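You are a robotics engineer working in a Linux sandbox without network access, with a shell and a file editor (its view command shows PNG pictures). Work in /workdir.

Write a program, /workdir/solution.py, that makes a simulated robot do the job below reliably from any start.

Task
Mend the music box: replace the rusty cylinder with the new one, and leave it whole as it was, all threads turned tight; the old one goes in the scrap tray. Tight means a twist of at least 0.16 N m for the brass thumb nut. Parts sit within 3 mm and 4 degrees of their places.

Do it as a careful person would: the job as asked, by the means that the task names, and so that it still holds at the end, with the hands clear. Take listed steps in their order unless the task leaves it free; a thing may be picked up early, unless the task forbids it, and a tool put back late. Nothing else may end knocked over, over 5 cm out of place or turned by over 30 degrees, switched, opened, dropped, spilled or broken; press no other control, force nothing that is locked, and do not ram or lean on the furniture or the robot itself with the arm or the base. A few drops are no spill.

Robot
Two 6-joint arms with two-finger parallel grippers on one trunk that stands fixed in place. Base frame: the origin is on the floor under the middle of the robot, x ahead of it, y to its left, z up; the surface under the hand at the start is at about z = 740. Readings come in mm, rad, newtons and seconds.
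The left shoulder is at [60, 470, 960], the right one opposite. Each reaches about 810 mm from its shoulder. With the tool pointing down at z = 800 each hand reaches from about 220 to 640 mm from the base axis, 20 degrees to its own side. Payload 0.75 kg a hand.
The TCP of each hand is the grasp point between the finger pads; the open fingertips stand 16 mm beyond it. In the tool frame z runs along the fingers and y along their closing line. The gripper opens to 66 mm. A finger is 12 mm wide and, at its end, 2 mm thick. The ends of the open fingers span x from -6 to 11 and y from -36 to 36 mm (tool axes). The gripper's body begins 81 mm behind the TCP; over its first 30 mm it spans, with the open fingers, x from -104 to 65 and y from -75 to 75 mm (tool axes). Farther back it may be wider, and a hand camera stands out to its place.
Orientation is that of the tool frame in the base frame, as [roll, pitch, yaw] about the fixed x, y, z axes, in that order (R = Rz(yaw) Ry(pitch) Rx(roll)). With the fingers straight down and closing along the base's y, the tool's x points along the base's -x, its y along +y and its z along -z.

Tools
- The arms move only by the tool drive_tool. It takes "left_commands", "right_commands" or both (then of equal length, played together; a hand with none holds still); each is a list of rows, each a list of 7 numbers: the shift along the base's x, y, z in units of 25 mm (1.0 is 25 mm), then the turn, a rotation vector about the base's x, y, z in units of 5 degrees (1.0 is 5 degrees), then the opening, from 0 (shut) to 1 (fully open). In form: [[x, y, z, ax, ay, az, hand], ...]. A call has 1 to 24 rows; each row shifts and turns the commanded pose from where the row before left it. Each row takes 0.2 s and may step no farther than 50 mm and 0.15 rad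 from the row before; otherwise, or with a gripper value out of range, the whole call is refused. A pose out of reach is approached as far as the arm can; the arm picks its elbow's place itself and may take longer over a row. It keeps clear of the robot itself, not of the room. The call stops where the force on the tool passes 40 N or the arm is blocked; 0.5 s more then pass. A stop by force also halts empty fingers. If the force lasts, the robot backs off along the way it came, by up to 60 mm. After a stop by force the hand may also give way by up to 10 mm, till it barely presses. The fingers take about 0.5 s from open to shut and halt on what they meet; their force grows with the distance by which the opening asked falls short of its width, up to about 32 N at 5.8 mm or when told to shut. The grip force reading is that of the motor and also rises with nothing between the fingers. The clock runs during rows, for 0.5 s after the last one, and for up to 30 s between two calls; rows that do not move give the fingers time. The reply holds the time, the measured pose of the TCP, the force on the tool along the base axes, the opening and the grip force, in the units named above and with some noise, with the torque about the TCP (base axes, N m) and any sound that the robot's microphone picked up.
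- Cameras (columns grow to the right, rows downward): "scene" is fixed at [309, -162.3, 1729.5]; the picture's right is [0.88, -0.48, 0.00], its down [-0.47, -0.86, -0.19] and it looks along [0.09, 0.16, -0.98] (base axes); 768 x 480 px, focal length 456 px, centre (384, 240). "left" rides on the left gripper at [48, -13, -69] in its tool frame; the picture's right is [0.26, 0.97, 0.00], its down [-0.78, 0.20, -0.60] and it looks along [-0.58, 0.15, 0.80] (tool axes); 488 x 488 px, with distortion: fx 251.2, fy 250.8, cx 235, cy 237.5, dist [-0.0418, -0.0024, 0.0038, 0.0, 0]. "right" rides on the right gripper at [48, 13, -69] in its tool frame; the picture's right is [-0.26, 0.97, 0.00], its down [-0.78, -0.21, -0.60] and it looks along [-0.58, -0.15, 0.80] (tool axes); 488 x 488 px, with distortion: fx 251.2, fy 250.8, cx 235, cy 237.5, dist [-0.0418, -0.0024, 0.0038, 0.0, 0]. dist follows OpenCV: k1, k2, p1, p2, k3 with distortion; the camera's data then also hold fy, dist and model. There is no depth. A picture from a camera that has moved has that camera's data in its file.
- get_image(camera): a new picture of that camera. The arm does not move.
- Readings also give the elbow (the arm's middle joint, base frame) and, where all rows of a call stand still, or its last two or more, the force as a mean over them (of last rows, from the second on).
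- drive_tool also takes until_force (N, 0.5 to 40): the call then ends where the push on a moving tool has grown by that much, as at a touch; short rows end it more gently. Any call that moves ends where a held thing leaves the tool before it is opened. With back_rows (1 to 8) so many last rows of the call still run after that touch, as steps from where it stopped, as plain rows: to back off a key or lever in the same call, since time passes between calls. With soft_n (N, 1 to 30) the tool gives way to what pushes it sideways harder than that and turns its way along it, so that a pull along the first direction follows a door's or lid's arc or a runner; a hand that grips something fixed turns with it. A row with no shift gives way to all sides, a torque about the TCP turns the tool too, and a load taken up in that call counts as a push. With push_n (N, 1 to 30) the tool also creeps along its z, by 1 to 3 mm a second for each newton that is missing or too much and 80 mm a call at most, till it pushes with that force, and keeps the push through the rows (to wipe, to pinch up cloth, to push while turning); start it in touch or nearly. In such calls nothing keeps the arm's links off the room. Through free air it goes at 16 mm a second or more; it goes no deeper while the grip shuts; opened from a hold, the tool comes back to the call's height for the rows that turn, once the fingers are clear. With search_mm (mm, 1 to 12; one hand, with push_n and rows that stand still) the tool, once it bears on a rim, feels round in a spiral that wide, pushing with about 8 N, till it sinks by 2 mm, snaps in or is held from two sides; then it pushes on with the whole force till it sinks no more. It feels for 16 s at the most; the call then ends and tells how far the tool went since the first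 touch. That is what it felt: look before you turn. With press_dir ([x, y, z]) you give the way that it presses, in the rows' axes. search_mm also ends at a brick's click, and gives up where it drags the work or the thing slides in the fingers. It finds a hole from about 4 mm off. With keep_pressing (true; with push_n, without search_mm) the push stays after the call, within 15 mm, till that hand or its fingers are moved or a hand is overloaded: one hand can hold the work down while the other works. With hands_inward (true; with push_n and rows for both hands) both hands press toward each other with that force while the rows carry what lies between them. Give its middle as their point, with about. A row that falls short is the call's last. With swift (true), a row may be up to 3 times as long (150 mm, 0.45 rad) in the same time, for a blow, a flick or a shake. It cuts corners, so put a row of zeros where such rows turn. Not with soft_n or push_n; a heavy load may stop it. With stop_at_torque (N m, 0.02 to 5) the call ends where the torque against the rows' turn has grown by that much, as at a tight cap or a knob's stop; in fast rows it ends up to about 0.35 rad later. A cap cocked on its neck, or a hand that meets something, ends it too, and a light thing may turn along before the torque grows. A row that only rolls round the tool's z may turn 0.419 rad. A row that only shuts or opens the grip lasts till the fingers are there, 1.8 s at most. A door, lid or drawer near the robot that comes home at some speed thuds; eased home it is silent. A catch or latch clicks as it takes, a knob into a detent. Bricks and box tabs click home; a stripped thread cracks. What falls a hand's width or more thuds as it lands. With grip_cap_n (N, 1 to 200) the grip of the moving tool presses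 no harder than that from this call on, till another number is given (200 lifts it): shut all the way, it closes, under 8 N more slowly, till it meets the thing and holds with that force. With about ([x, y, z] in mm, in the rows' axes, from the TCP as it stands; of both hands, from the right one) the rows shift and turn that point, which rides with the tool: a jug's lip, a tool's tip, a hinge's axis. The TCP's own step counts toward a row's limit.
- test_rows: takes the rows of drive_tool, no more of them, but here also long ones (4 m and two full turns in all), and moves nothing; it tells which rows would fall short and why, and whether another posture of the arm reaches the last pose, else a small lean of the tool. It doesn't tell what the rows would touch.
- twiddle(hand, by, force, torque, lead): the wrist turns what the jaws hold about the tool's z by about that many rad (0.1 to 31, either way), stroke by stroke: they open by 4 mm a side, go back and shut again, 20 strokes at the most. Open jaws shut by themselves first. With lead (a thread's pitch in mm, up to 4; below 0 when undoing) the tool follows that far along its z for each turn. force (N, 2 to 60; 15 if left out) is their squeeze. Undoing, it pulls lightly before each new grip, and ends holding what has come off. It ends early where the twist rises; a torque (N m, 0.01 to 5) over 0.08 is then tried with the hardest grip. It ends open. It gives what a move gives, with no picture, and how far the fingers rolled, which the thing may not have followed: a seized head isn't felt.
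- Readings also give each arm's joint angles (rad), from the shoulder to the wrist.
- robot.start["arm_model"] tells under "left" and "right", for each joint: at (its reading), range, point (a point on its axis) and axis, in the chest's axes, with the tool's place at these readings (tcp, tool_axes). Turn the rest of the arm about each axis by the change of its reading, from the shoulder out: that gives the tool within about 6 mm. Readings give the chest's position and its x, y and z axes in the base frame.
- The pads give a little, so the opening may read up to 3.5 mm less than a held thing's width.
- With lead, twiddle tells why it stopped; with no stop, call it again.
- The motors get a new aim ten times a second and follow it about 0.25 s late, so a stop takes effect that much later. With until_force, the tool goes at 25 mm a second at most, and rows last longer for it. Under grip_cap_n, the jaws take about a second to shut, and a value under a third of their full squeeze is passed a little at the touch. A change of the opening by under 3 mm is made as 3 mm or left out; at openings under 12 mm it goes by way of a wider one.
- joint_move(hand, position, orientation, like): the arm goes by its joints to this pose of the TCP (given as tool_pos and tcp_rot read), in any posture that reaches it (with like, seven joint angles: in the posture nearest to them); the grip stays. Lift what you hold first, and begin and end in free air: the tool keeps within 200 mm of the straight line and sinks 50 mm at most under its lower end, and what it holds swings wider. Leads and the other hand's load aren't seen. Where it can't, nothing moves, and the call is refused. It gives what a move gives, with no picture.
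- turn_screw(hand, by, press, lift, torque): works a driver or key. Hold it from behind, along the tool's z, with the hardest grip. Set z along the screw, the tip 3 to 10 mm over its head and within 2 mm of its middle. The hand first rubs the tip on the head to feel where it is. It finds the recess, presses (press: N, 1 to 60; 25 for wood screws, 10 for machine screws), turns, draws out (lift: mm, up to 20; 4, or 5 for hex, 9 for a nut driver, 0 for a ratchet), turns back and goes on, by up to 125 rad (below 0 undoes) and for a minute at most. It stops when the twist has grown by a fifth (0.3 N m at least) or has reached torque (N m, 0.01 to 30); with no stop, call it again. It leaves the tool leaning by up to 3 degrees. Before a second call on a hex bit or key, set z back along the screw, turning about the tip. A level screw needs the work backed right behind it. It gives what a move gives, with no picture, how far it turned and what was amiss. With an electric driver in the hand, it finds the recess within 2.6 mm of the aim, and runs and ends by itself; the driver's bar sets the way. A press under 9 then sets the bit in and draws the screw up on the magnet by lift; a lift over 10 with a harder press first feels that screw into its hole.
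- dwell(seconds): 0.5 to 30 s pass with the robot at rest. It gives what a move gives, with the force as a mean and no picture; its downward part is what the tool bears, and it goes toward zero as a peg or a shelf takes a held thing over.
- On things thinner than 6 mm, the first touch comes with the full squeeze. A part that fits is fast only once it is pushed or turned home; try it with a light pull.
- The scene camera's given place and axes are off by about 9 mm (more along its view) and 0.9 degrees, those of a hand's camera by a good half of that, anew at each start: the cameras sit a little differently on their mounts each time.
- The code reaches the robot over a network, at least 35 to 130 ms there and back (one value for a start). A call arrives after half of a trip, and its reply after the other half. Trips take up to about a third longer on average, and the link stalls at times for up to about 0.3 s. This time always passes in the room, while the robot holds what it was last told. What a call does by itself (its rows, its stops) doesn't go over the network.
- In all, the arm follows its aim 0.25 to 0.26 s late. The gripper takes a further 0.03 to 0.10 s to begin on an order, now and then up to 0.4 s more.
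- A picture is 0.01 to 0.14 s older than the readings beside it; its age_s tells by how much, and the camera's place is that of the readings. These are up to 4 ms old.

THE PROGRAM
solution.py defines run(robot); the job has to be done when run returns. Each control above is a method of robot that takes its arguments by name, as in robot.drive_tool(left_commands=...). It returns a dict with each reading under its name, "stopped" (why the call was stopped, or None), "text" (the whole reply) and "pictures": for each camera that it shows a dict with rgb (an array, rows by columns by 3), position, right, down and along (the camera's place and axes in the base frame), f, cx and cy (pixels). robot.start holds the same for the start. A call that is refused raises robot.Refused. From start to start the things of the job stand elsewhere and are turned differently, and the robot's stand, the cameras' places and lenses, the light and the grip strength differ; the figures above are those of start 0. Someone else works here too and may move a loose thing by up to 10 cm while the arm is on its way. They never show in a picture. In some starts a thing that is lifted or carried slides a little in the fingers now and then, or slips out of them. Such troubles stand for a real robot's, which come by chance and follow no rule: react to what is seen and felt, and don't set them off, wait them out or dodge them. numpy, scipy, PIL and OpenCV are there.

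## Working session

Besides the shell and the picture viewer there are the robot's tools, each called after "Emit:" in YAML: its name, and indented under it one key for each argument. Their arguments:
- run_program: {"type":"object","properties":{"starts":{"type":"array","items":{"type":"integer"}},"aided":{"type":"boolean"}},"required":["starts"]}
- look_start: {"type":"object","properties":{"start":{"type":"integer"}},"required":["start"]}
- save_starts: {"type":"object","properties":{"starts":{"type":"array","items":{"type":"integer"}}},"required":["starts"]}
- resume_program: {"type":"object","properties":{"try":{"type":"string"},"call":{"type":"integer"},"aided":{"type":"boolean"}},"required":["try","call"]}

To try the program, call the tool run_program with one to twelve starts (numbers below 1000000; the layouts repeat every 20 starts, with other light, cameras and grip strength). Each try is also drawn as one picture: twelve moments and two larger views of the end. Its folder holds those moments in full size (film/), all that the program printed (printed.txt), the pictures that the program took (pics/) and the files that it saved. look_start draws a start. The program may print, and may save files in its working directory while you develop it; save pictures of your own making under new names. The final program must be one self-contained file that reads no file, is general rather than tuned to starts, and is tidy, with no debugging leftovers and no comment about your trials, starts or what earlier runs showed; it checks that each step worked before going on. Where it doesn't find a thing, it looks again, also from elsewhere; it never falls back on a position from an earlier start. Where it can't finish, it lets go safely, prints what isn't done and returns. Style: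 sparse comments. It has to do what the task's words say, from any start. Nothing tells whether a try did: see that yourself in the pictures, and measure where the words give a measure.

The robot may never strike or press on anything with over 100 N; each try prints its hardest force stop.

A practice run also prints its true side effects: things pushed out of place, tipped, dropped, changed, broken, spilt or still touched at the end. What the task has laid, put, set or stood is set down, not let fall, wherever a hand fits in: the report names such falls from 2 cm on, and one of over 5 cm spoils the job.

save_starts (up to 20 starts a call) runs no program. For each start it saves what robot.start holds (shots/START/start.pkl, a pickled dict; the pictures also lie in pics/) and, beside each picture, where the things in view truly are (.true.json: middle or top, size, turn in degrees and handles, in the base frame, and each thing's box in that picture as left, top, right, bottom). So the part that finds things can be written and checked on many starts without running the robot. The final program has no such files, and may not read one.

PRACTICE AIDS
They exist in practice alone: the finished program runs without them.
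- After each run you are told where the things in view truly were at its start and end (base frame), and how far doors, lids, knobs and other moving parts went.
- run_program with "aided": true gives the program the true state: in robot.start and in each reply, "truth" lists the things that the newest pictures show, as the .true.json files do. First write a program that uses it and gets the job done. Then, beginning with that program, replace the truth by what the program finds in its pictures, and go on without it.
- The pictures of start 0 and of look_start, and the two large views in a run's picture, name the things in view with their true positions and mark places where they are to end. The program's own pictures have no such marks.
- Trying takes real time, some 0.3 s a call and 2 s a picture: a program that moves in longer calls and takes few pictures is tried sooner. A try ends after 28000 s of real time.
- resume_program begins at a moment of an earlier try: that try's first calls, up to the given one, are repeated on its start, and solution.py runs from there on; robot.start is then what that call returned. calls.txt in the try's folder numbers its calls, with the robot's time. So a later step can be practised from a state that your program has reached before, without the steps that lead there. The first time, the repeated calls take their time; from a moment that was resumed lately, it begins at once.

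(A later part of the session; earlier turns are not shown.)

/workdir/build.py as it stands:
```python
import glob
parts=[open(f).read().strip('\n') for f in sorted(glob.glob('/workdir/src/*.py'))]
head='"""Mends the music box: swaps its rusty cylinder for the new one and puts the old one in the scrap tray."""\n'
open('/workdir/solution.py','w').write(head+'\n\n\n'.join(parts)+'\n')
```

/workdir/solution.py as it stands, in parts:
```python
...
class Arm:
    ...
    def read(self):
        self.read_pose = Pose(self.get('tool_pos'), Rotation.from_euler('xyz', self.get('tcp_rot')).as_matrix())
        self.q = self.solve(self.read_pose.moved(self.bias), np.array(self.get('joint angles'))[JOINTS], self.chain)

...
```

```bash
cd /workdir; python3 build.py; awk 'length>120' solution.py | wc -l; wc solution.py; python3 -c "import ast;ast.parse(open('solution.py').read())"; python3 -m pyflakes solution.py 2>&1 | head; grep -n "open(\|print(\|imwrite\|truth\|pickle" solution.py; cp solution.py cand_076.py; cat brief.sh; cat digest.py | head -60
```

```text
0
  2055  12703 103316 solution.py
python3.13: No module named pyflakes
1663:                print(f'Starting the step over: {mishap}')
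2053:            print(f'Gave up: {reason}. Not done: {"; ".join(what for what, _ in steps[done:])}.')
2055:    print('The music box is mended and the rusty cylinder is in the scrap tray.')
grep -v "s5.0\|File \|^    \|Traceback\|look v" $1/log.txt | awk '/> put l|> pick|< creep|^! |^---|^  found|^  held|checkpoint|fit v.* s(2|8).0/ && !/examine|fit v[0-9]+ case/ {print} /^  c[0-9]+/ {if ($0 ~ /stopped/) print}' | cut -c1-${2:-125}
"""short digest of a run's log: python3 digest.py 029_start200"""
import sys,re,glob
for pat in sys.argv[1:]:
  for d in sorted(glob.glob(f'/workdir/runs/{pat}*')):
    print('=====',d[14:]); out=[]
    for l in open(d+'/log.txt'):
        l=l.rstrip()
        m=re.match(r'   fit v(\d+) (.{8}) s(\S+) share (\S+) n +(\d+) d (.*)',l)
        if m:
            d_=[float(x) for x in m[6].replace('|','').split()]; s=float(m[3]); sh=float(m[4])
            if s!=5 and s!=1.5 and (max(map(abs,d_[:3]))>4 or max(map(abs,d_[3:]))>4 or sh<.27): out.append('[v%s %s s%g %.2f %s]'%(m[1],m[2].strip(),s,sh,' '.join('%.0f'%x for x in d_)))
        elif l.startswith('== checkpoint'): w=l.split(); print(w[2],w[4],' '.join(out),end=' | '); out=[]
        elif 'stopped' in l and 'torque' not in l: out.append('STOP '+l.split()[0]+l[l.index('stopped')+7:][:70])
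        elif l.startswith(' > reach_for'): out.append('R')
        elif l.startswith(' > find'): out.append('FIND')
        elif l.startswith(' < creep'):
            x=float(l.split()[-1])
            if abs(x)>1.5: out.append('left%.1f'%x)
        elif l.startswith('height'): out.append('h%.1f'%float(l.split()[1]))
        elif l.startswith('twists'): out.append('tw'+' '.join(l[l.index('[')+1:l.index(']')].split()[-3:])+' g'+l.split()[-1])
        elif l.startswith('  look'):
            w=l.split()
            if int(w[3])<100 or float(w[4])<.75: out.append('(%s grid %s %s)'%(w[1],w[3],w[4]))
        elif l.startswith('! examine'): out.append('ex '+' '.join(l[10:l.index('[')].split()[-3:]))
        elif l.startswith('! found'): out.append('' if 'tilt 0' in l or l.endswith('tilt 1') else l)
        elif l.startswith('! installed'): out.append('off'+l.split()[-5]+'/'+l.split()[-3])
        elif l.startswith('! case'): out.append('case'+'/'.join(re.findall(r'0\.\d+',l)))
        elif l.startswith(('FAILED','step','!')): out.append(l)
    print(' '.join(out))
```

Emit:
run_program:
  starts: [500,501,502,503,504,505,506,507,508,509,510,511]
  aided: false

```text
start 500: the program ran to its end; ended at 1287 s after 1066 calls; force stops 0; side effects: none; picture: runs/076_start500/film.png
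truly, at the start (base frame, mm): walnut music box case middle [416.0, 78.0, 788.0], turned -99.0 degrees; new cylinder middle [311.0, -214.0, 767.0], turned -90.0 degrees; steel bridge middle [429.0, 86.0, 830.0], turned -99.0 degrees; glazed cover middle [417.0, 88.0, 832.0], turned -99.0 degrees; brass thumb nut middle [442.0, 167.0, 836.0], turned -99.0 degrees; brass thumb nut middle [416.0, 5.0, 836.0], turned -99.0 degrees; rusty cylinder middle [429.0, 86.0, 815.0], turned -99.0 degrees; scrap tray top [476.0, -235.0, 750.0], turned -90.0 degrees; blue craft board middle [389.0, 26.0, 755.0], turned -90.0 degrees; scrap tray middle [476.0, -235.0, 759.0], turned -90.0 degrees
truly, at the end (base frame, mm): walnut music box case middle [415.0, 78.0, 788.0], turned -99.0 degrees; new cylinder middle [429.0, 87.0, 815.0], turned -99.0 degrees; steel bridge middle [429.0, 86.0, 830.0], turned -99.0 degrees; glazed cover middle [417.0, 88.0, 832.0], turned -99.0 degrees; brass thumb nut middle [442.0, 168.0, 836.0], turned 127.0 degrees; brass thumb nut middle [415.0, 6.0, 836.0], turned 136.0 degrees; rusty cylinder middle [485.0, -233.0, 765.0], turned 91.0 degrees; scrap tray top [476.0, -235.0, 750.0], turned -90.0 degrees; scrap tray middle [476.0, -235.0, 759.0], turned -90.0 degrees; blue craft board middle [389.0, 27.0, 755.0], turned -90.0 degrees; keepsake box middle [595.0, -550.0, 764.0], turned -90.0 degrees
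Starting the step over: the new cylinder has slipped from the fingers
The music box is mended and the rusty cylinder is in the scrap tray.

start 501: the program ran to its end; ended at 1398 s after 1103 calls; force stops 0; side effects: none; picture: runs/076_start501/film.png
truly, at the start (base frame, mm): walnut music box case middle [409.0, 54.0, 788.0], turned -76.0 degrees; new cylinder middle [342.0, -181.0, 760.0], turned 147.0 degrees; steel bridge middle [418.0, 67.0, 830.0], turned -76.0 degrees; glazed cover middle [407.0, 65.0, 832.0], turned -76.0 degrees; brass thumb nut middle [399.0, 147.0, 836.0], turned -76.0 degrees; brass thumb nut middle [438.0, -12.0, 836.0], turned -76.0 degrees; rusty cylinder middle [418.0, 67.0, 815.0], turned -76.0 degrees; scrap tray top [483.0, -210.0, 750.0], turned -92.0 degrees; scrap tray middle [483.0, -210.0, 759.0], turned -92.0 degrees; blue craft board middle [407.0, 55.0, 755.0], turned -92.0 degrees
truly, at the end (base frame, mm): walnut music box case middle [411.0, 55.0, 788.0], turned -77.0 degrees; new cylinder middle [420.0, 68.0, 815.0], turned -77.0 degrees; steel bridge middle [421.0, 67.0, 830.0], turned -77.0 degrees; glazed cover middle [408.0, 65.0, 832.0], turned -77.0 degrees; brass thumb nut middle [402.0, 147.0, 836.0], turned 152.0 degrees; brass thumb nut middle [439.0, -12.0, 836.0], turned 170.0 degrees; rusty cylinder middle [482.0, -211.0, 765.0], turned -92.0 degrees; scrap tray top [483.0, -210.0, 750.0], turned -92.0 degrees; scrap tray middle [483.0, -210.0, 759.0], turned -92.0 degrees; blue craft board middle [407.0, 55.0, 755.0], turned -92.0 degrees
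Starting the step over: the rusty cylinder has slipped from the fingers
The music box is mended and the rusty cylinder is in the scrap tray.

start 502: the program ran to its end; ended at 1375 s after 1115 calls; force stops 0; side effects: none; picture: runs/076_start502/film.png
truly, at the start (base frame, mm): walnut music box case middle [450.0, 34.0, 788.0], turned -86.0 degrees; new cylinder middle [313.0, -199.0, 760.0], turned 167.0 degrees; steel bridge middle [462.0, 46.0, 830.0], turned -86.0 degrees; glazed cover middle [450.0, 45.0, 832.0], turned -86.0 degrees; brass thumb nut middle [456.0, 127.0, 836.0], turned -86.0 degrees; brass thumb nut middle [467.0, -36.0, 836.0], turned -86.0 degrees; rusty cylinder middle [462.0, 46.0, 815.0], turned -86.0 degrees; scrap tray top [444.0, -223.0, 750.0], turned -90.0 degrees; blue craft board middle [362.0, 39.0, 755.0], turned -90.0 degrees; scrap tray middle [444.0, -223.0, 759.0], turned -90.0 degrees; music box leaflet middle [667.0, -32.0, 873.0], turned -89.0 degrees
truly, at the end (base frame, mm): walnut music box case middle [451.0, 36.0, 788.0], turned -87.0 degrees; new cylinder middle [462.0, 48.0, 815.0], turned -87.0 degrees; steel bridge middle [462.0, 47.0, 830.0], turned -87.0 degrees; glazed cover middle [451.0, 46.0, 832.0], turned -87.0 degrees; brass thumb nut middle [458.0, 129.0, 836.0], turned 140.0 degrees; brass thumb nut middle [467.0, -34.0, 836.0], turned 160.0 degrees; rusty cylinder middle [442.0, -222.0, 765.0], turned 90.0 degrees; scrap tray top [444.0, -223.0, 750.0], turned -90.0 degrees; scrap tray middle [444.0, -223.0, 759.0], turned -90.0 degrees; blue craft board middle [361.0, 40.0, 755.0], turned -90.0 degrees; keepsake box middle [545.0, -550.0, 764.0], turned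 -90.0 degrees
The music box is mended and the rusty cylinder is in the scrap tray.

start 503: the program ran to its end; ended at 1247 s after 1010 calls; force stops 0; side effects: none; picture: runs/076_start503/film.png
truly, at the start (base frame, mm): walnut music box case middle [434.0, 101.0, 788.0], turned -52.0 degrees; new cylinder middle [332.0, -156.0, 767.0], turned -89.0 degrees; steel bridge middle [437.0, 117.0, 830.0], turned -52.0 degrees; glazed cover middle [428.0, 109.0, 832.0], turned -52.0 degrees; brass thumb nut middle [386.0, 181.0, 836.0], turned -52.0 degrees; brass thumb nut middle [488.0, 52.0, 836.0], turned -52.0 degrees; rusty cylinder middle [437.0, 117.0, 815.0], turned -52.0 degrees; scrap tray top [498.0, -174.0, 750.0], turned -89.0 degrees; blue craft board middle [407.0, 85.0, 755.0], turned -89.0 degrees; scrap tray middle [498.0, -174.0, 759.0], turned -89.0 degrees; music box leaflet middle [734.0, 65.0, 873.0], turned -87.0 degrees
truly, at the end (base frame, mm): walnut music box case middle [435.0, 100.0, 788.0], turned -52.0 degrees; new cylinder middle [438.0, 116.0, 815.0], turned -52.0 degrees; steel bridge middle [438.0, 115.0, 830.0], turned -52.0 degrees; glazed cover middle [428.0, 108.0, 832.0], turned -52.0 degrees; brass thumb nut middle [387.0, 180.0, 836.0], turned 177.0 degrees; brass thumb nut middle [489.0, 51.0, 836.0], turned 174.0 degrees; rusty cylinder middle [498.0, -174.0, 765.0], turned -89.0 degrees; scrap tray top [498.0, -174.0, 750.0], turned -89.0 degrees; scrap tray middle [498.0, -174.0, 759.0], turned -89.0 degrees; blue craft board middle [407.0, 85.0, 755.0], turned -89.0 degrees; keepsake box middle [595.0, -500.0, 764.0], turned -90.0 degrees
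The music box is mended and the rusty cylinder is in the scrap tray.

start 504: the program ran to its end; ended at 1186 s after 925 calls; force stops 0; side effects: none; picture: runs/076_start504/film.png
truly, at the start (base frame, mm): walnut music box case middle [446.0, 239.0, 788.0], turned -47.0 degrees; new cylinder middle [345.0, -46.0, 760.0], turned 13.0 degrees; steel bridge middle [447.0, 255.0, 830.0], turned -47.0 degrees; glazed cover middle [438.0, 246.0, 832.0], turned -47.0 degrees; brass thumb nut middle [392.0, 315.0, 836.0], turned -47.0 degrees; brass thumb nut middle [503.0, 194.0, 836.0], turned -47.0 degrees; rusty cylinder middle [447.0, 255.0, 815.0], turned -47.0 degrees; scrap tray top [480.0, -95.0, 750.0], turned -91.0 degrees; blue craft board middle [401.0, 169.0, 755.0], turned -91.0 degrees; scrap tray middle [480.0, -95.0, 759.0], turned -91.0 degrees
truly, at the end (base frame, mm): walnut music box case middle [445.0, 239.0, 788.0], turned -47.0 degrees; new cylinder middle [447.0, 255.0, 815.0], turned -47.0 degrees; steel bridge middle [448.0, 255.0, 830.0], turned -47.0 degrees; glazed cover middle [439.0, 247.0, 832.0], turned -47.0 degrees; brass thumb nut middle [391.0, 315.0, 836.0], turned -165.0 degrees; brass thumb nut middle [502.0, 195.0, 836.0], turned -178.0 degrees; rusty cylinder middle [481.0, -93.0, 765.0], turned -92.0 degrees; scrap tray top [480.0, -95.0, 750.0], turned -91.0 degrees; blue craft board middle [402.0, 169.0, 755.0], turned -91.0 degrees; scrap tray middle [480.0, -95.0, 759.0], turned -91.0 degrees; keepsake box middle [595.0, -450.0, 764.0], turned -90.0 degrees
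The music box is mended and the rusty cylinder is in the scrap tray.

start 505: the program ran to its end; ended at 1681 s after 1261 calls; force stops 0; side effects: none; picture: runs/076_start505/film.png
truly, at the start (base frame, mm): walnut music box case middle [395.0, 128.0, 788.0], turned -85.0 degrees; new cylinder middle [319.0, -145.0, 760.0], turned 133.0 degrees; steel bridge middle [406.0, 139.0, 830.0], turned -85.0 degrees; glazed cover middle [394.0, 138.0, 832.0], turned -85.0 degrees; brass thumb nut middle [400.0, 221.0, 836.0], turned -85.0 degrees; brass thumb nut middle [413.0, 58.0, 836.0], turned -85.0 degrees; rusty cylinder middle [406.0, 139.0, 815.0], turned -85.0 degrees; scrap tray top [449.0, -162.0, 750.0], turned -88.0 degrees; blue craft board middle [353.0, 96.0, 755.0], turned -88.0 degrees; scrap tray middle [449.0, -162.0, 759.0], turned -88.0 degrees; music box leaflet middle [692.0, 96.0, 873.0], turned -86.0 degrees
truly, at the end (base frame, mm): walnut music box case middle [394.0, 129.0, 788.0], turned -84.0 degrees; new cylinder middle [405.0, 140.0, 815.0], turned -84.0 degrees; steel bridge middle [406.0, 140.0, 830.0], turned -84.0 degrees; glazed cover middle [394.0, 138.0, 832.0], turned -84.0 degrees; brass thumb nut middle [397.0, 222.0, 836.0], turned -146.0 degrees; brass thumb nut middle [414.0, 59.0, 836.0], turned 132.0 degrees; rusty cylinder middle [426.0, -163.0, 765.0], turned -85.0 degrees; scrap tray top [450.0, -163.0, 750.0], turned -88.0 degrees; scrap tray middle [450.0, -163.0, 759.0], turned -88.0 degrees; blue craft board middle [354.0, 96.0, 755.0], turned -88.0 degrees; keepsake box middle [545.0, -500.0, 764.0], turned -90.0 degrees
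Starting the step over: the cover has slipped from the fingers
Starting the step over: the thumb nut has slipped from the fingers
Starting the step over: the left hand does not get round the thumb nut
The music box is mended and the rusty cylinder is in the scrap tray.

start 506: the program ran to its end; ended at 1209 s after 1017 calls; force stops 0; side effects: none; picture: runs/076_start506/film.png
truly, at the start (base frame, mm): walnut music box case middle [451.0, 112.0, 788.0], turned -45.0 degrees; new cylinder middle [348.0, -296.0, 760.0], turned -22.0 degrees; steel bridge middle [453.0, 128.0, 830.0], turned -45.0 degrees; glazed cover middle [444.0, 120.0, 832.0], turned -45.0 degrees; brass thumb nut middle [395.0, 187.0, 836.0], turned -45.0 degrees; brass thumb nut middle [510.0, 70.0, 836.0], turned -45.0 degrees; rusty cylinder middle [453.0, 128.0, 815.0], turned -45.0 degrees; scrap tray top [488.0, -310.0, 750.0], turned -91.0 degrees; blue craft board middle [410.0, -46.0, 755.0], turned -91.0 degrees; scrap tray middle [488.0, -310.0, 759.0], turned -91.0 degrees
truly, at the end (base frame, mm): walnut music box case middle [453.0, 113.0, 788.0], turned -46.0 degrees; new cylinder middle [454.0, 129.0, 815.0], turned -46.0 degrees; steel bridge middle [455.0, 129.0, 830.0], turned -46.0 degrees; glazed cover middle [446.0, 122.0, 832.0], turned -46.0 degrees; brass thumb nut middle [397.0, 188.0, 836.0], turned -158.0 degrees; brass thumb nut middle [511.0, 70.0, 836.0], turned -161.0 degrees; rusty cylinder middle [488.0, -310.0, 765.0], turned -91.0 degrees; scrap tray top [488.0, -310.0, 750.0], turned -91.0 degrees; scrap tray middle [488.0, -310.0, 759.0], turned -91.0 degrees; blue craft board middle [410.0, -46.0, 755.0], turned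 -91.0 degrees
The music box is mended and the rusty cylinder is in the scrap tray.

start 507: the program ran to its end; ended at 1251 s after 991 calls; force stops 0; side effects: none; picture: runs/076_start507/film.png
truly, at the start (base frame, mm): walnut music box case middle [425.0, 127.0, 788.0], turned -119.0 degrees; new cylinder middle [349.0, -260.0, 760.0], turned 134.0 degrees; steel bridge middle [440.0, 130.0, 830.0], turned -119.0 degrees; glazed cover middle [430.0, 136.0, 832.0], turned -119.0 degrees; brass thumb nut middle [480.0, 202.0, 836.0], turned -119.0 degrees; brass thumb nut middle [401.0, 58.0, 836.0], turned -119.0 degrees; rusty cylinder middle [440.0, 130.0, 815.0], turned -119.0 degrees; scrap tray top [491.0, -281.0, 750.0], turned -91.0 degrees; blue craft board middle [411.0, -17.0, 755.0], turned -91.0 degrees; scrap tray middle [491.0, -281.0, 759.0], turned -91.0 degrees
truly, at the end (base frame, mm): walnut music box case middle [426.0, 128.0, 788.0], turned -119.0 degrees; new cylinder middle [442.0, 132.0, 815.0], turned -119.0 degrees; steel bridge middle [443.0, 131.0, 830.0], turned -119.0 degrees; glazed cover middle [431.0, 137.0, 832.0], turned -119.0 degrees; brass thumb nut middle [482.0, 203.0, 836.0], turned 132.0 degrees; brass thumb nut middle [402.0, 60.0, 836.0], turned 111.0 degrees; rusty cylinder middle [491.0, -280.0, 765.0], turned -91.0 degrees; scrap tray top [492.0, -281.0, 750.0], turned -91.0 degrees; scrap tray middle [492.0, -281.0, 759.0], turned -91.0 degrees; blue craft board middle [412.0, -18.0, 755.0], turned -91.0 degrees
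The music box is mended and the rusty cylinder is in the scrap tray.

start 508: the program ran to its end; ended at 1281 s after 1064 calls; force stops 0; side effects: none; picture: runs/076_start508/film.png
truly, at the start (base frame, mm): walnut music box case middle [445.0, 50.0, 788.0], turned -50.0 degrees; new cylinder middle [350.0, -207.0, 760.0], turned 157.0 degrees; steel bridge middle [447.0, 66.0, 830.0], turned -50.0 degrees; glazed cover middle [438.0, 58.0, 832.0], turned -50.0 degrees; brass thumb nut middle [394.0, 128.0, 836.0], turned -50.0 degrees; brass thumb nut middle [500.0, 3.0, 836.0], turned -50.0 degrees; rusty cylinder middle [447.0, 66.0, 815.0], turned -50.0 degrees; scrap tray top [499.0, -247.0, 750.0], turned -90.0 degrees; blue craft board middle [415.0, 15.0, 755.0], turned -90.0 degrees; scrap tray middle [499.0, -247.0, 759.0], turned -90.0 degrees
truly, at the end (base frame, mm): walnut music box case middle [445.0, 50.0, 788.0], turned -50.0 degrees; new cylinder middle [448.0, 65.0, 815.0], turned -50.0 degrees; steel bridge middle [448.0, 65.0, 830.0], turned -50.0 degrees; glazed cover middle [439.0, 58.0, 832.0], turned -50.0 degrees; brass thumb nut middle [395.0, 128.0, 836.0], turned -160.0 degrees; brass thumb nut middle [500.0, 3.0, 836.0], turned -165.0 degrees; rusty cylinder middle [499.0, -247.0, 765.0], turned -90.0 degrees; scrap tray top [499.0, -247.0, 750.0], turned -90.0 degrees; scrap tray middle [499.0, -247.0, 759.0], turned -90.0 degrees; blue craft board middle [415.0, 15.0, 755.0], turned -90.0 degrees
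Starting the step over: the cover has slipped from the fingers
The music box is mended and the rusty cylinder is in the scrap tray.

start 509: the program ran to its end; ended at 1472 s after 1126 calls; force stops 0; side effects: none; picture: runs/076_start509/film.png
truly, at the start (base frame, mm): walnut music box case middle [452.0, 23.0, 788.0], turned -106.0 degrees; new cylinder middle [339.0, -237.0, 760.0], turned 46.0 degrees; steel bridge middle [467.0, 30.0, 830.0], turned -106.0 degrees; glazed cover middle [455.0, 33.0, 832.0], turned -106.0 degrees; brass thumb nut middle [490.0, 108.0, 836.0], turned -106.0 degrees; brass thumb nut middle [444.0, -49.0, 836.0], turned -106.0 degrees; rusty cylinder middle [467.0, 30.0, 815.0], turned -106.0 degrees; scrap tray top [478.0, -259.0, 750.0], turned -90.0 degrees; blue craft board middle [392.0, 3.0, 755.0], turned -90.0 degrees; music box leaflet middle [712.0, -5.0, 873.0], turned -86.0 degrees; scrap tray middle [478.0, -259.0, 759.0], turned -90.0 degrees
truly, at the end (base frame, mm): walnut music box case middle [451.0, 22.0, 788.0], turned -106.0 degrees; new cylinder middle [466.0, 28.0, 815.0], turned -106.0 degrees; steel bridge middle [466.0, 28.0, 830.0], turned -106.0 degrees; glazed cover middle [455.0, 31.0, 832.0], turned -106.0 degrees; brass thumb nut middle [489.0, 107.0, 836.0], turned 133.0 degrees; brass thumb nut middle [443.0, -50.0, 836.0], turned -114.0 degrees; rusty cylinder middle [478.0, -258.0, 765.0], turned 90.0 degrees; scrap tray top [479.0, -258.0, 750.0], turned -90.0 degrees; scrap tray middle [479.0, -258.0, 759.0], turned -90.0 degrees; blue craft board middle [393.0, 3.0, 755.0], turned -90.0 degrees
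Starting the step over: the left hand does not get round the thumb nut
The music box is mended and the rusty cylinder is in the scrap tray.

start 510: the program ran to its end; ended at 1219 s after 986 calls; force stops 0; side effects: none; picture: runs/076_start510/film.png
truly, at the start (base frame, mm): walnut music box case middle [398.0, 159.0, 788.0], turned -90.0 degrees; new cylinder middle [356.0, -232.0, 760.0], turned -18.0 degrees; steel bridge middle [410.0, 170.0, 830.0], turned -90.0 degrees; glazed cover middle [398.0, 170.0, 832.0], turned -90.0 degrees; brass thumb nut middle [410.0, 252.0, 836.0], turned -90.0 degrees; brass thumb nut middle [410.0, 88.0, 836.0], turned -90.0 degrees; rusty cylinder middle [410.0, 170.0, 815.0], turned -90.0 degrees; scrap tray top [492.0, -240.0, 750.0], turned -91.0 degrees; blue craft board middle [411.0, 23.0, 755.0], turned -91.0 degrees; scrap tray middle [492.0, -240.0, 759.0], turned -91.0 degrees; music box leaflet middle [758.0, 62.0, 873.0], turned -79.0 degrees
truly, at the end (base frame, mm): walnut music box case middle [397.0, 160.0, 788.0], turned -89.0 degrees; new cylinder middle [408.0, 172.0, 815.0], turned -89.0 degrees; steel bridge middle [408.0, 170.0, 830.0], turned -90.0 degrees; glazed cover middle [396.0, 171.0, 832.0], turned -89.0 degrees; brass thumb nut middle [408.0, 253.0, 836.0], turned -47.0 degrees; brass thumb nut middle [409.0, 89.0, 836.0], turned 17.0 degrees; rusty cylinder middle [491.0, -240.0, 765.0], turned 89.0 degrees; scrap tray top [492.0, -241.0, 750.0], turned -91.0 degrees; scrap tray middle [492.0, -241.0, 759.0], turned -91.0 degrees; blue craft board middle [412.0, 23.0, 755.0], turned -91.0 degrees
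Starting the step over: the cover has slipped from the fingers
The music box is mended and the rusty cylinder is in the scrap tray.

start 511: the program ran to its end; ended at 1427 s after 1114 calls; force stops 0; side effects: none; picture: runs/076_start511/film.png
truly, at the start (base frame, mm): walnut music box case middle [422.0, 77.0, 788.0], turned -106.0 degrees; new cylinder middle [341.0, -237.0, 760.0], turned -83.0 degrees; steel bridge middle [436.0, 84.0, 830.0], turned -106.0 degrees; glazed cover middle [425.0, 87.0, 832.0], turned -106.0 degrees; brass thumb nut middle [458.0, 163.0, 836.0], turned -106.0 degrees; brass thumb nut middle [414.0, 5.0, 836.0], turned -106.0 degrees; rusty cylinder middle [436.0, 84.0, 815.0], turned -106.0 degrees; scrap tray top [472.0, -264.0, 750.0], turned -90.0 degrees; blue craft board middle [385.0, -3.0, 755.0], turned -90.0 degrees; scrap tray middle [472.0, -264.0, 759.0], turned -90.0 degrees; music box leaflet middle [741.0, -46.0, 873.0], turned -99.0 degrees
truly, at the end (base frame, mm): walnut music box case middle [422.0, 77.0, 788.0], turned -105.0 degrees; new cylinder middle [436.0, 84.0, 815.0], turned -105.0 degrees; steel bridge middle [437.0, 85.0, 830.0], turned 75.0 degrees; glazed cover middle [425.0, 88.0, 832.0], turned -105.0 degrees; brass thumb nut middle [458.0, 163.0, 836.0], turned 125.0 degrees; brass thumb nut middle [415.0, 5.0, 836.0], turned 136.0 degrees; rusty cylinder middle [472.0, -263.0, 765.0], turned -90.0 degrees; scrap tray top [472.0, -264.0, 750.0], turned -90.0 degrees; scrap tray middle [472.0, -264.0, 759.0], turned -90.0 degrees; blue craft board middle [385.0, -3.0, 755.0], turned -90.0 degrees
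Starting the step over: the bridge has slipped from the fingers
The music box is mended and the rusty cylinder is in the scrap tray.
```

```bash
cd /workdir; ls runs/076_start511 runs/076_start511/film; head -5 runs/076_start511/calls.txt
```

```text
runs/076_start511:
calls.txt
film
film.png
pics
printed.txt
solution.py

runs/076_start511/film:
00_0s.png
01_46s.png
02_82s.png
03_142s.png
04_225s.png
05_353s.png
06_484s.png
07_672s.png
08_830s.png
09_1021s.png
10_1194s.png
11_1427s.png
1 2.9 s drive_tool
2 3.9 s drive_tool
3 4.0 s get_image
4 6.2 s drive_tool
5 7.2 s drive_tool
```

View /workdir/runs/076_start511/film.png

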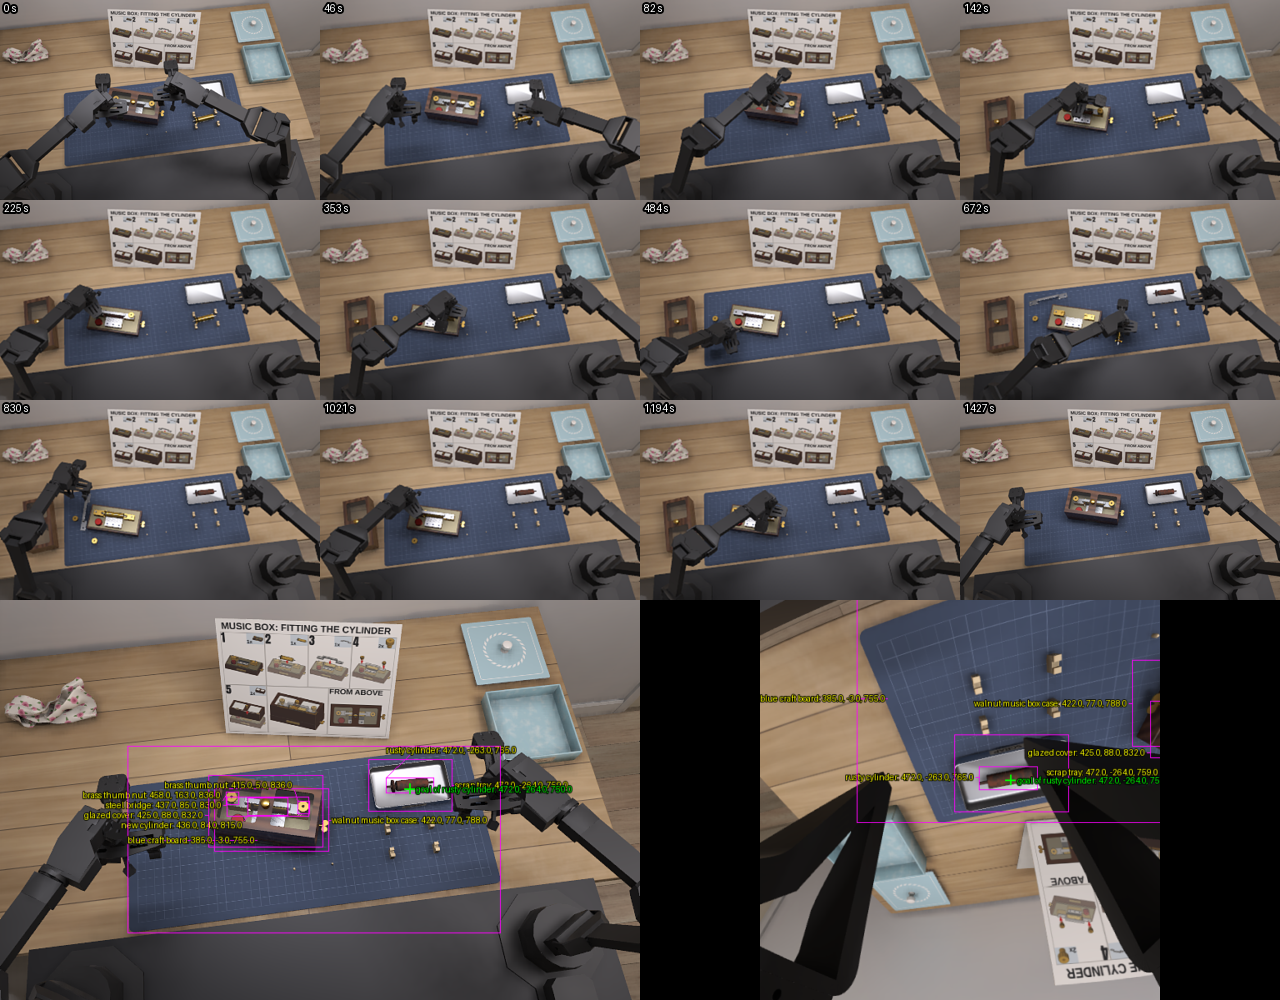

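```bash
cd /workdir; cat dev.py | head -150; ls runs | tail -50; ls runs/069_start450 | head -30
```

```text
# development loader: executes src/*.py in one namespace
import glob,os,pickle,numpy as np
np.set_printoptions(precision=2,suppress=True,linewidth=200)
for _f in sorted(glob.glob('/workdir/src/*.py')):
    exec(compile(open(_f).read(),_f,'exec'),globals())
VIEWS=[]
import builtins
LOGF=[None]
def say(*a): builtins.print(*a); print(*a) if LOGF[0] else None
def print(*a,**k):
    if LOGF[0]: builtins.print(*a,file=LOGF[0],flush=True)
    else: builtins.print(*a,**k)
def tofile(): LOGF[0]=open('log.txt','w')
_look=Arm.look
def _dlook(self,view=None):
    v=_look(self,view); v.tag=''; v.hand=self.name; VIEWS.append(None)
    d={k:x for k,x in v.__dict__.items() if k not in ('smooth','light','free')}; d['rgb']=np.round(d['rgb']).astype(np.uint8)
    os.makedirs('views',exist_ok=True); pickle.dump(d,open('views/%03d.pkl'%(len(VIEWS)-1),'wb'))
    return v
Arm.look=_dlook
def loadview(f):
    v=View.__new__(View); v.__dict__.update(pickle.load(open(f,'rb')))
    v.rgb=v.rgb.astype(np.float32); v.smooth=cv2.GaussianBlur(v.rgb.astype(np.float32),(0,0),0.8); v.light=cv2.GaussianBlur(v.smooth.mean(2),(0,0),6)+20; v.free=np.ones(v.rgb.shape[:2],bool); v.mask_fingers(); return v
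def deg(d): return np.r_[d[:3],np.degrees(d[3:])]
def truth_mat(truth):
    b=[x for x in truth if 'board' in x['name']][0]
    B=flat(*b['centre'][:2],0,np.radians(b['yaw']+90))*Pose((0,-10,0))
    out={}
    for x in truth:
        if 'centre' in x: out.setdefault(x['name'],B.inv()*flat(*x['centre'],np.radians(x['yaw'])))
    return B,out
def save(a,path):
    cv2.imwrite(path,np.ascontiguousarray(a[...,::-1]).astype(np.uint8))

def overlay(v,items,scale=2,crop=None,gamma=0.7):
    im=cv2.resize((255*(v.rgb/255.)**gamma).astype(np.uint8),None,fx=scale,fy=scale,interpolation=cv2.INTER_CUBIC)
    allp=[]
    for i,(sh,po) in enumerate(items):
        s=Sighting(v,sh,po,items[:i]+items[i+1:],1)
        for u in (s.uv+0.5)*scale-0.5:
            cv2.circle(im,(int(round(u[0]*16)),int(round(u[1]*16))),12,[(0,255,0),(255,0,255),(0,255,255),(255,0,0)][i%4],-1,cv2.LINE_AA,4)
    if crop is not None:
        c=(v.project(crop[0])*scale).astype(int); h=crop[1]
        im=cv2.copyMakeBorder(im,h,h,h,h,0); c=np.clip(c,0,int(488*scale)); im=im[c[1]:c[1]+2*h,c[0]:c[0]+2*h]
    return im
def sheet(ims,cols,path='/workdir/v/o1.png'):
    ims=list(ims)+[np.zeros_like(ims[0])]*(-len(ims)%cols)
    save(np.vstack([np.hstack(ims[i:i+cols]) for i in range(0,len(ims),cols)]),path)
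class Counter:
    def __init__(s,robot,n=0): s._r=robot; s.n=n; s.start=robot.start; s.Refused=robot.Refused; s.log=[]
    def __getattr__(s,k):
        f=getattr(s._r,k)
        def g(**a):
            s.n+=1; r=f(**a)
            if 'truth' in r: s.truth=r['truth']
            return r
        return g
def checkpoint(name,cell,*state):
    r=cell.robot; rd=cell.reading; cell.robot=None; cell.reading={k:v for k,v in rd.items() if k!='pictures'}
    pickle.dump((r.n,len(VIEWS),cell,state),open(f'ck_{name}.pkl','wb')); cell.robot=r; cell.reading=rd
    print(f'== checkpoint {name} call {r.n} t {rd["t"]}')
def restore(path,robot):
    n,nv,cell,state=pickle.load(open('/workdir/runs/'+path,'rb')); cell.robot=Counter(robot,n); VIEWS.extend([None]*nv)
    return (cell,)+state

# ---- logging hooks
LOG=[]
def _wrap(cls,name,post=None,pre=None):
    f=getattr(cls,name)
    def g(self,*a,**k):
        if pre: pre(self,*a,**k)
        r=f(self,*a,**k)
        if post: post(self,r,*a,**k)
        return r
    setattr(cls,name,g)
def _fitlog(self,r,part,views,guess,spread,frame=None):
    d=deg(r.pose.minus(guess))
    print('   fit v%d %-8s s%.1f share %.2f n %3d d %5.1f %5.1f %5.1f | %5.1f %5.1f %5.1f'%(len(VIEWS)-1,part.name[:8],spread[0],r.share,r.count,*d))
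_wrap(Bench,'fit',_fitlog)
def _calllog(self,r,method,**k):
    p=self.pose; F=r[self.name+'_force']; T=r[self.name+'_torque']
    rows=k.get(self.name+'_commands',[])
    print('  c%d t%.0f %s n%d p %6.1f %6.1f %6.1f tilt %.1f q5 %5.2f op %.1f F %5.1f %5.1f %5.1f Tz %5.2f %s'%(self.cell.robot.n,r['t'],self.name[0],len(rows),*p.p,180-np.degrees(p.tilt),self.q[5],self.opening,*F,T[2],r['stopped'] or ''))
_wrap(Arm,'call',_calllog)
for _n in ('travel','reach_for','pick','put','seat','creep','find','let_go','lift'):
    _wrap(Bench,_n,pre=lambda self,arm,*a,_n=_n,**k: print(' >',_n,arm.name[0],*[getattr(x,'name',None) or (np.round(x.p,1) if isinstance(x,Pose) else '') for x in a]))
_wrap(Bench,'creep',post=lambda s,r,*a,**k: print(' < creep left %.1f'%r))
_fg=fit_grid; _last=[0,0,np.zeros(6)]
def fit_grid(rays,normals,pose,prior,*a):
    r=_fg(rays,normals,pose,prior,*a)
    if r[2]>=_last[0]: _last[:]=r[2],r[3],r[0].minus(prior)
    return r
def _clr(*a,**k): _last[:]=0,0,np.zeros(6)
_wrap(Arm,'look',pre=_clr,post=lambda s,v,*a,**k: print('  look v%d grid %d %.2f'%(len(VIEWS)-1,*_last[:2]),deg(_last[2])))
def ck(name,job):
    cell=job.cell; r=cell.robot; rd=cell.reading; cell.robot=None; cell.reading={k:v for k,v in rd.items() if k!='pictures'}
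    vs=[a.__dict__.pop('view',None) for a in cell.arms]
    pickle.dump((r.n,len(VIEWS),job),open(f'ck_{name}.pkl','wb'))
    for a,v in zip(cell.arms,vs): a.view=v
    cell.robot=r; cell.reading=rd
    print(f'== checkpoint {name} call {r.n} t {rd["t"]}')
def unck(path,robot):
    n,nv,job=pickle.load(open(glob.glob('/workdir/runs/'+path)[0],'rb')); job.cell.robot=Counter(robot,n); VIEWS.extend([None]*nv)
    shapes={'case':CASE,'cover':COVER,'bridge':BRIDGE,'thumb nut':NUT,'rusty cylinder':CYLINDER,'new cylinder':CYLINDER,'scrap tray':TRAY}
    import unittest.mock as m
    with m.patch.dict(globals(),{'Cell':lambda r:job.cell}): fresh=Job(None)
    for p,f in zip(job.parts,fresh.parts):
        for k,x in f.__dict__.items():
            if k not in ('carrier','local','lost','grip'): setattr(p,k,x)
        p.__dict__.setdefault('lost',False); p.__dict__.setdefault('grip',None)
    for k,x in fresh.__dict__.items(): job.__dict__.setdefault(k,x)
    for a in job.cell.arms:
        if not hasattr(a,'gains'): a.gains=np.ones(3)
        if not hasattr(a,'axis_samples'): a.axis,a.axis_samples=a.chain(a.aim)[0].R[:,2],0
    return job
import traceback
NAMES='survey open slid nut0 nut1 bridge scrap new bridge2 on0 on1 back cover end'.split()
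def _guard(j,name,step):
    def g():
        try: return step()
        except Exception as e:
            print(traceback.format_exc()); say('! mishap in',name,repr(e),'call',j.cell.robot.n); j.nm=getattr(j,'nm',0)+1; ck('mishap%d'%j.nm,j); raise
    return g
def play(j,after=None,until=None):
    steps=list(zip(NAMES,[s for _,s in j.steps()]))
    for name,step in steps[NAMES.index(after)+1 if after else 0:NAMES.index(until)+1 if until else None]:
        try: j.attempt(_guard(j,name,step))
        except Failed as e:
            print(traceback.format_exc()); say('FAILED in',name,repr(e),'call',j.cell.robot.n); ck('fail',j)
            j.give_up()
            return
        ck(name,j)
    import time,resource; say('done',j.cell.robot.n,j.cell.reading['t'],'cpu %.0f'%time.process_time(),'MB',resource.getrusage(0).ru_maxrss//1000)
_wrap(Bench,'find',post=lambda s,r,arm,part,*a: print('! found',part.name,part.pose(part.middle),'tilt %.0f'%np.degrees(part.pose.tilt)))

_wrap(Job,'regrip',post=lambda s,r,*a: print('height',r))
_wrap(Job,'tighten',post=lambda s,r,idle: print('twists [%.3f] idle %.3f grip'%(r,idle),s.arm.get('finger_force')))
_wrap(Bench,'examine',post=lambda s,r,arm,part,point: [print('! examine %s n%d %.2f t%.0f'%(part.name,f.count,f.share,np.degrees(f.pose.tilt)),f.pose(part.middle)) for f,_ in r])
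066_start437
066_start438
066_start439
066_start440
066_start441
066_start442
066_start443
067_start438
068_start435
069_start444
069_start445
069_start446
069_start447
069_start448
069_start449
069_start450
069_start451
069_start452
069_start453
069_start454
069_start455
070_start456
070_start457
070_start458
070_start459
070_start460
070_start461
070_start462
070_start463
070_start464
070_start465
070_start466
070_start467
071_start459
072_start459
073_start460
074_start460
075_start460
076_start500
076_start501
076_start502
076_start503
076_start504
076_start505
076_start506
076_start507
076_start508
076_start509
076_start510
076_start511
calls.txt
ck_back.pkl
ck_bridge.pkl
ck_bridge2.pkl
ck_cover.pkl
ck_end.pkl
ck_mishap1.pkl
ck_new.pkl
ck_nut0.pkl
ck_nut1.pkl
ck_on0.pkl
ck_on1.pkl
ck_open.pkl
ck_scrap.pkl
ck_slid.pkl
ck_survey.pkl
film
film.png
log.txt
pics
printed.txt
solution.py
views
```

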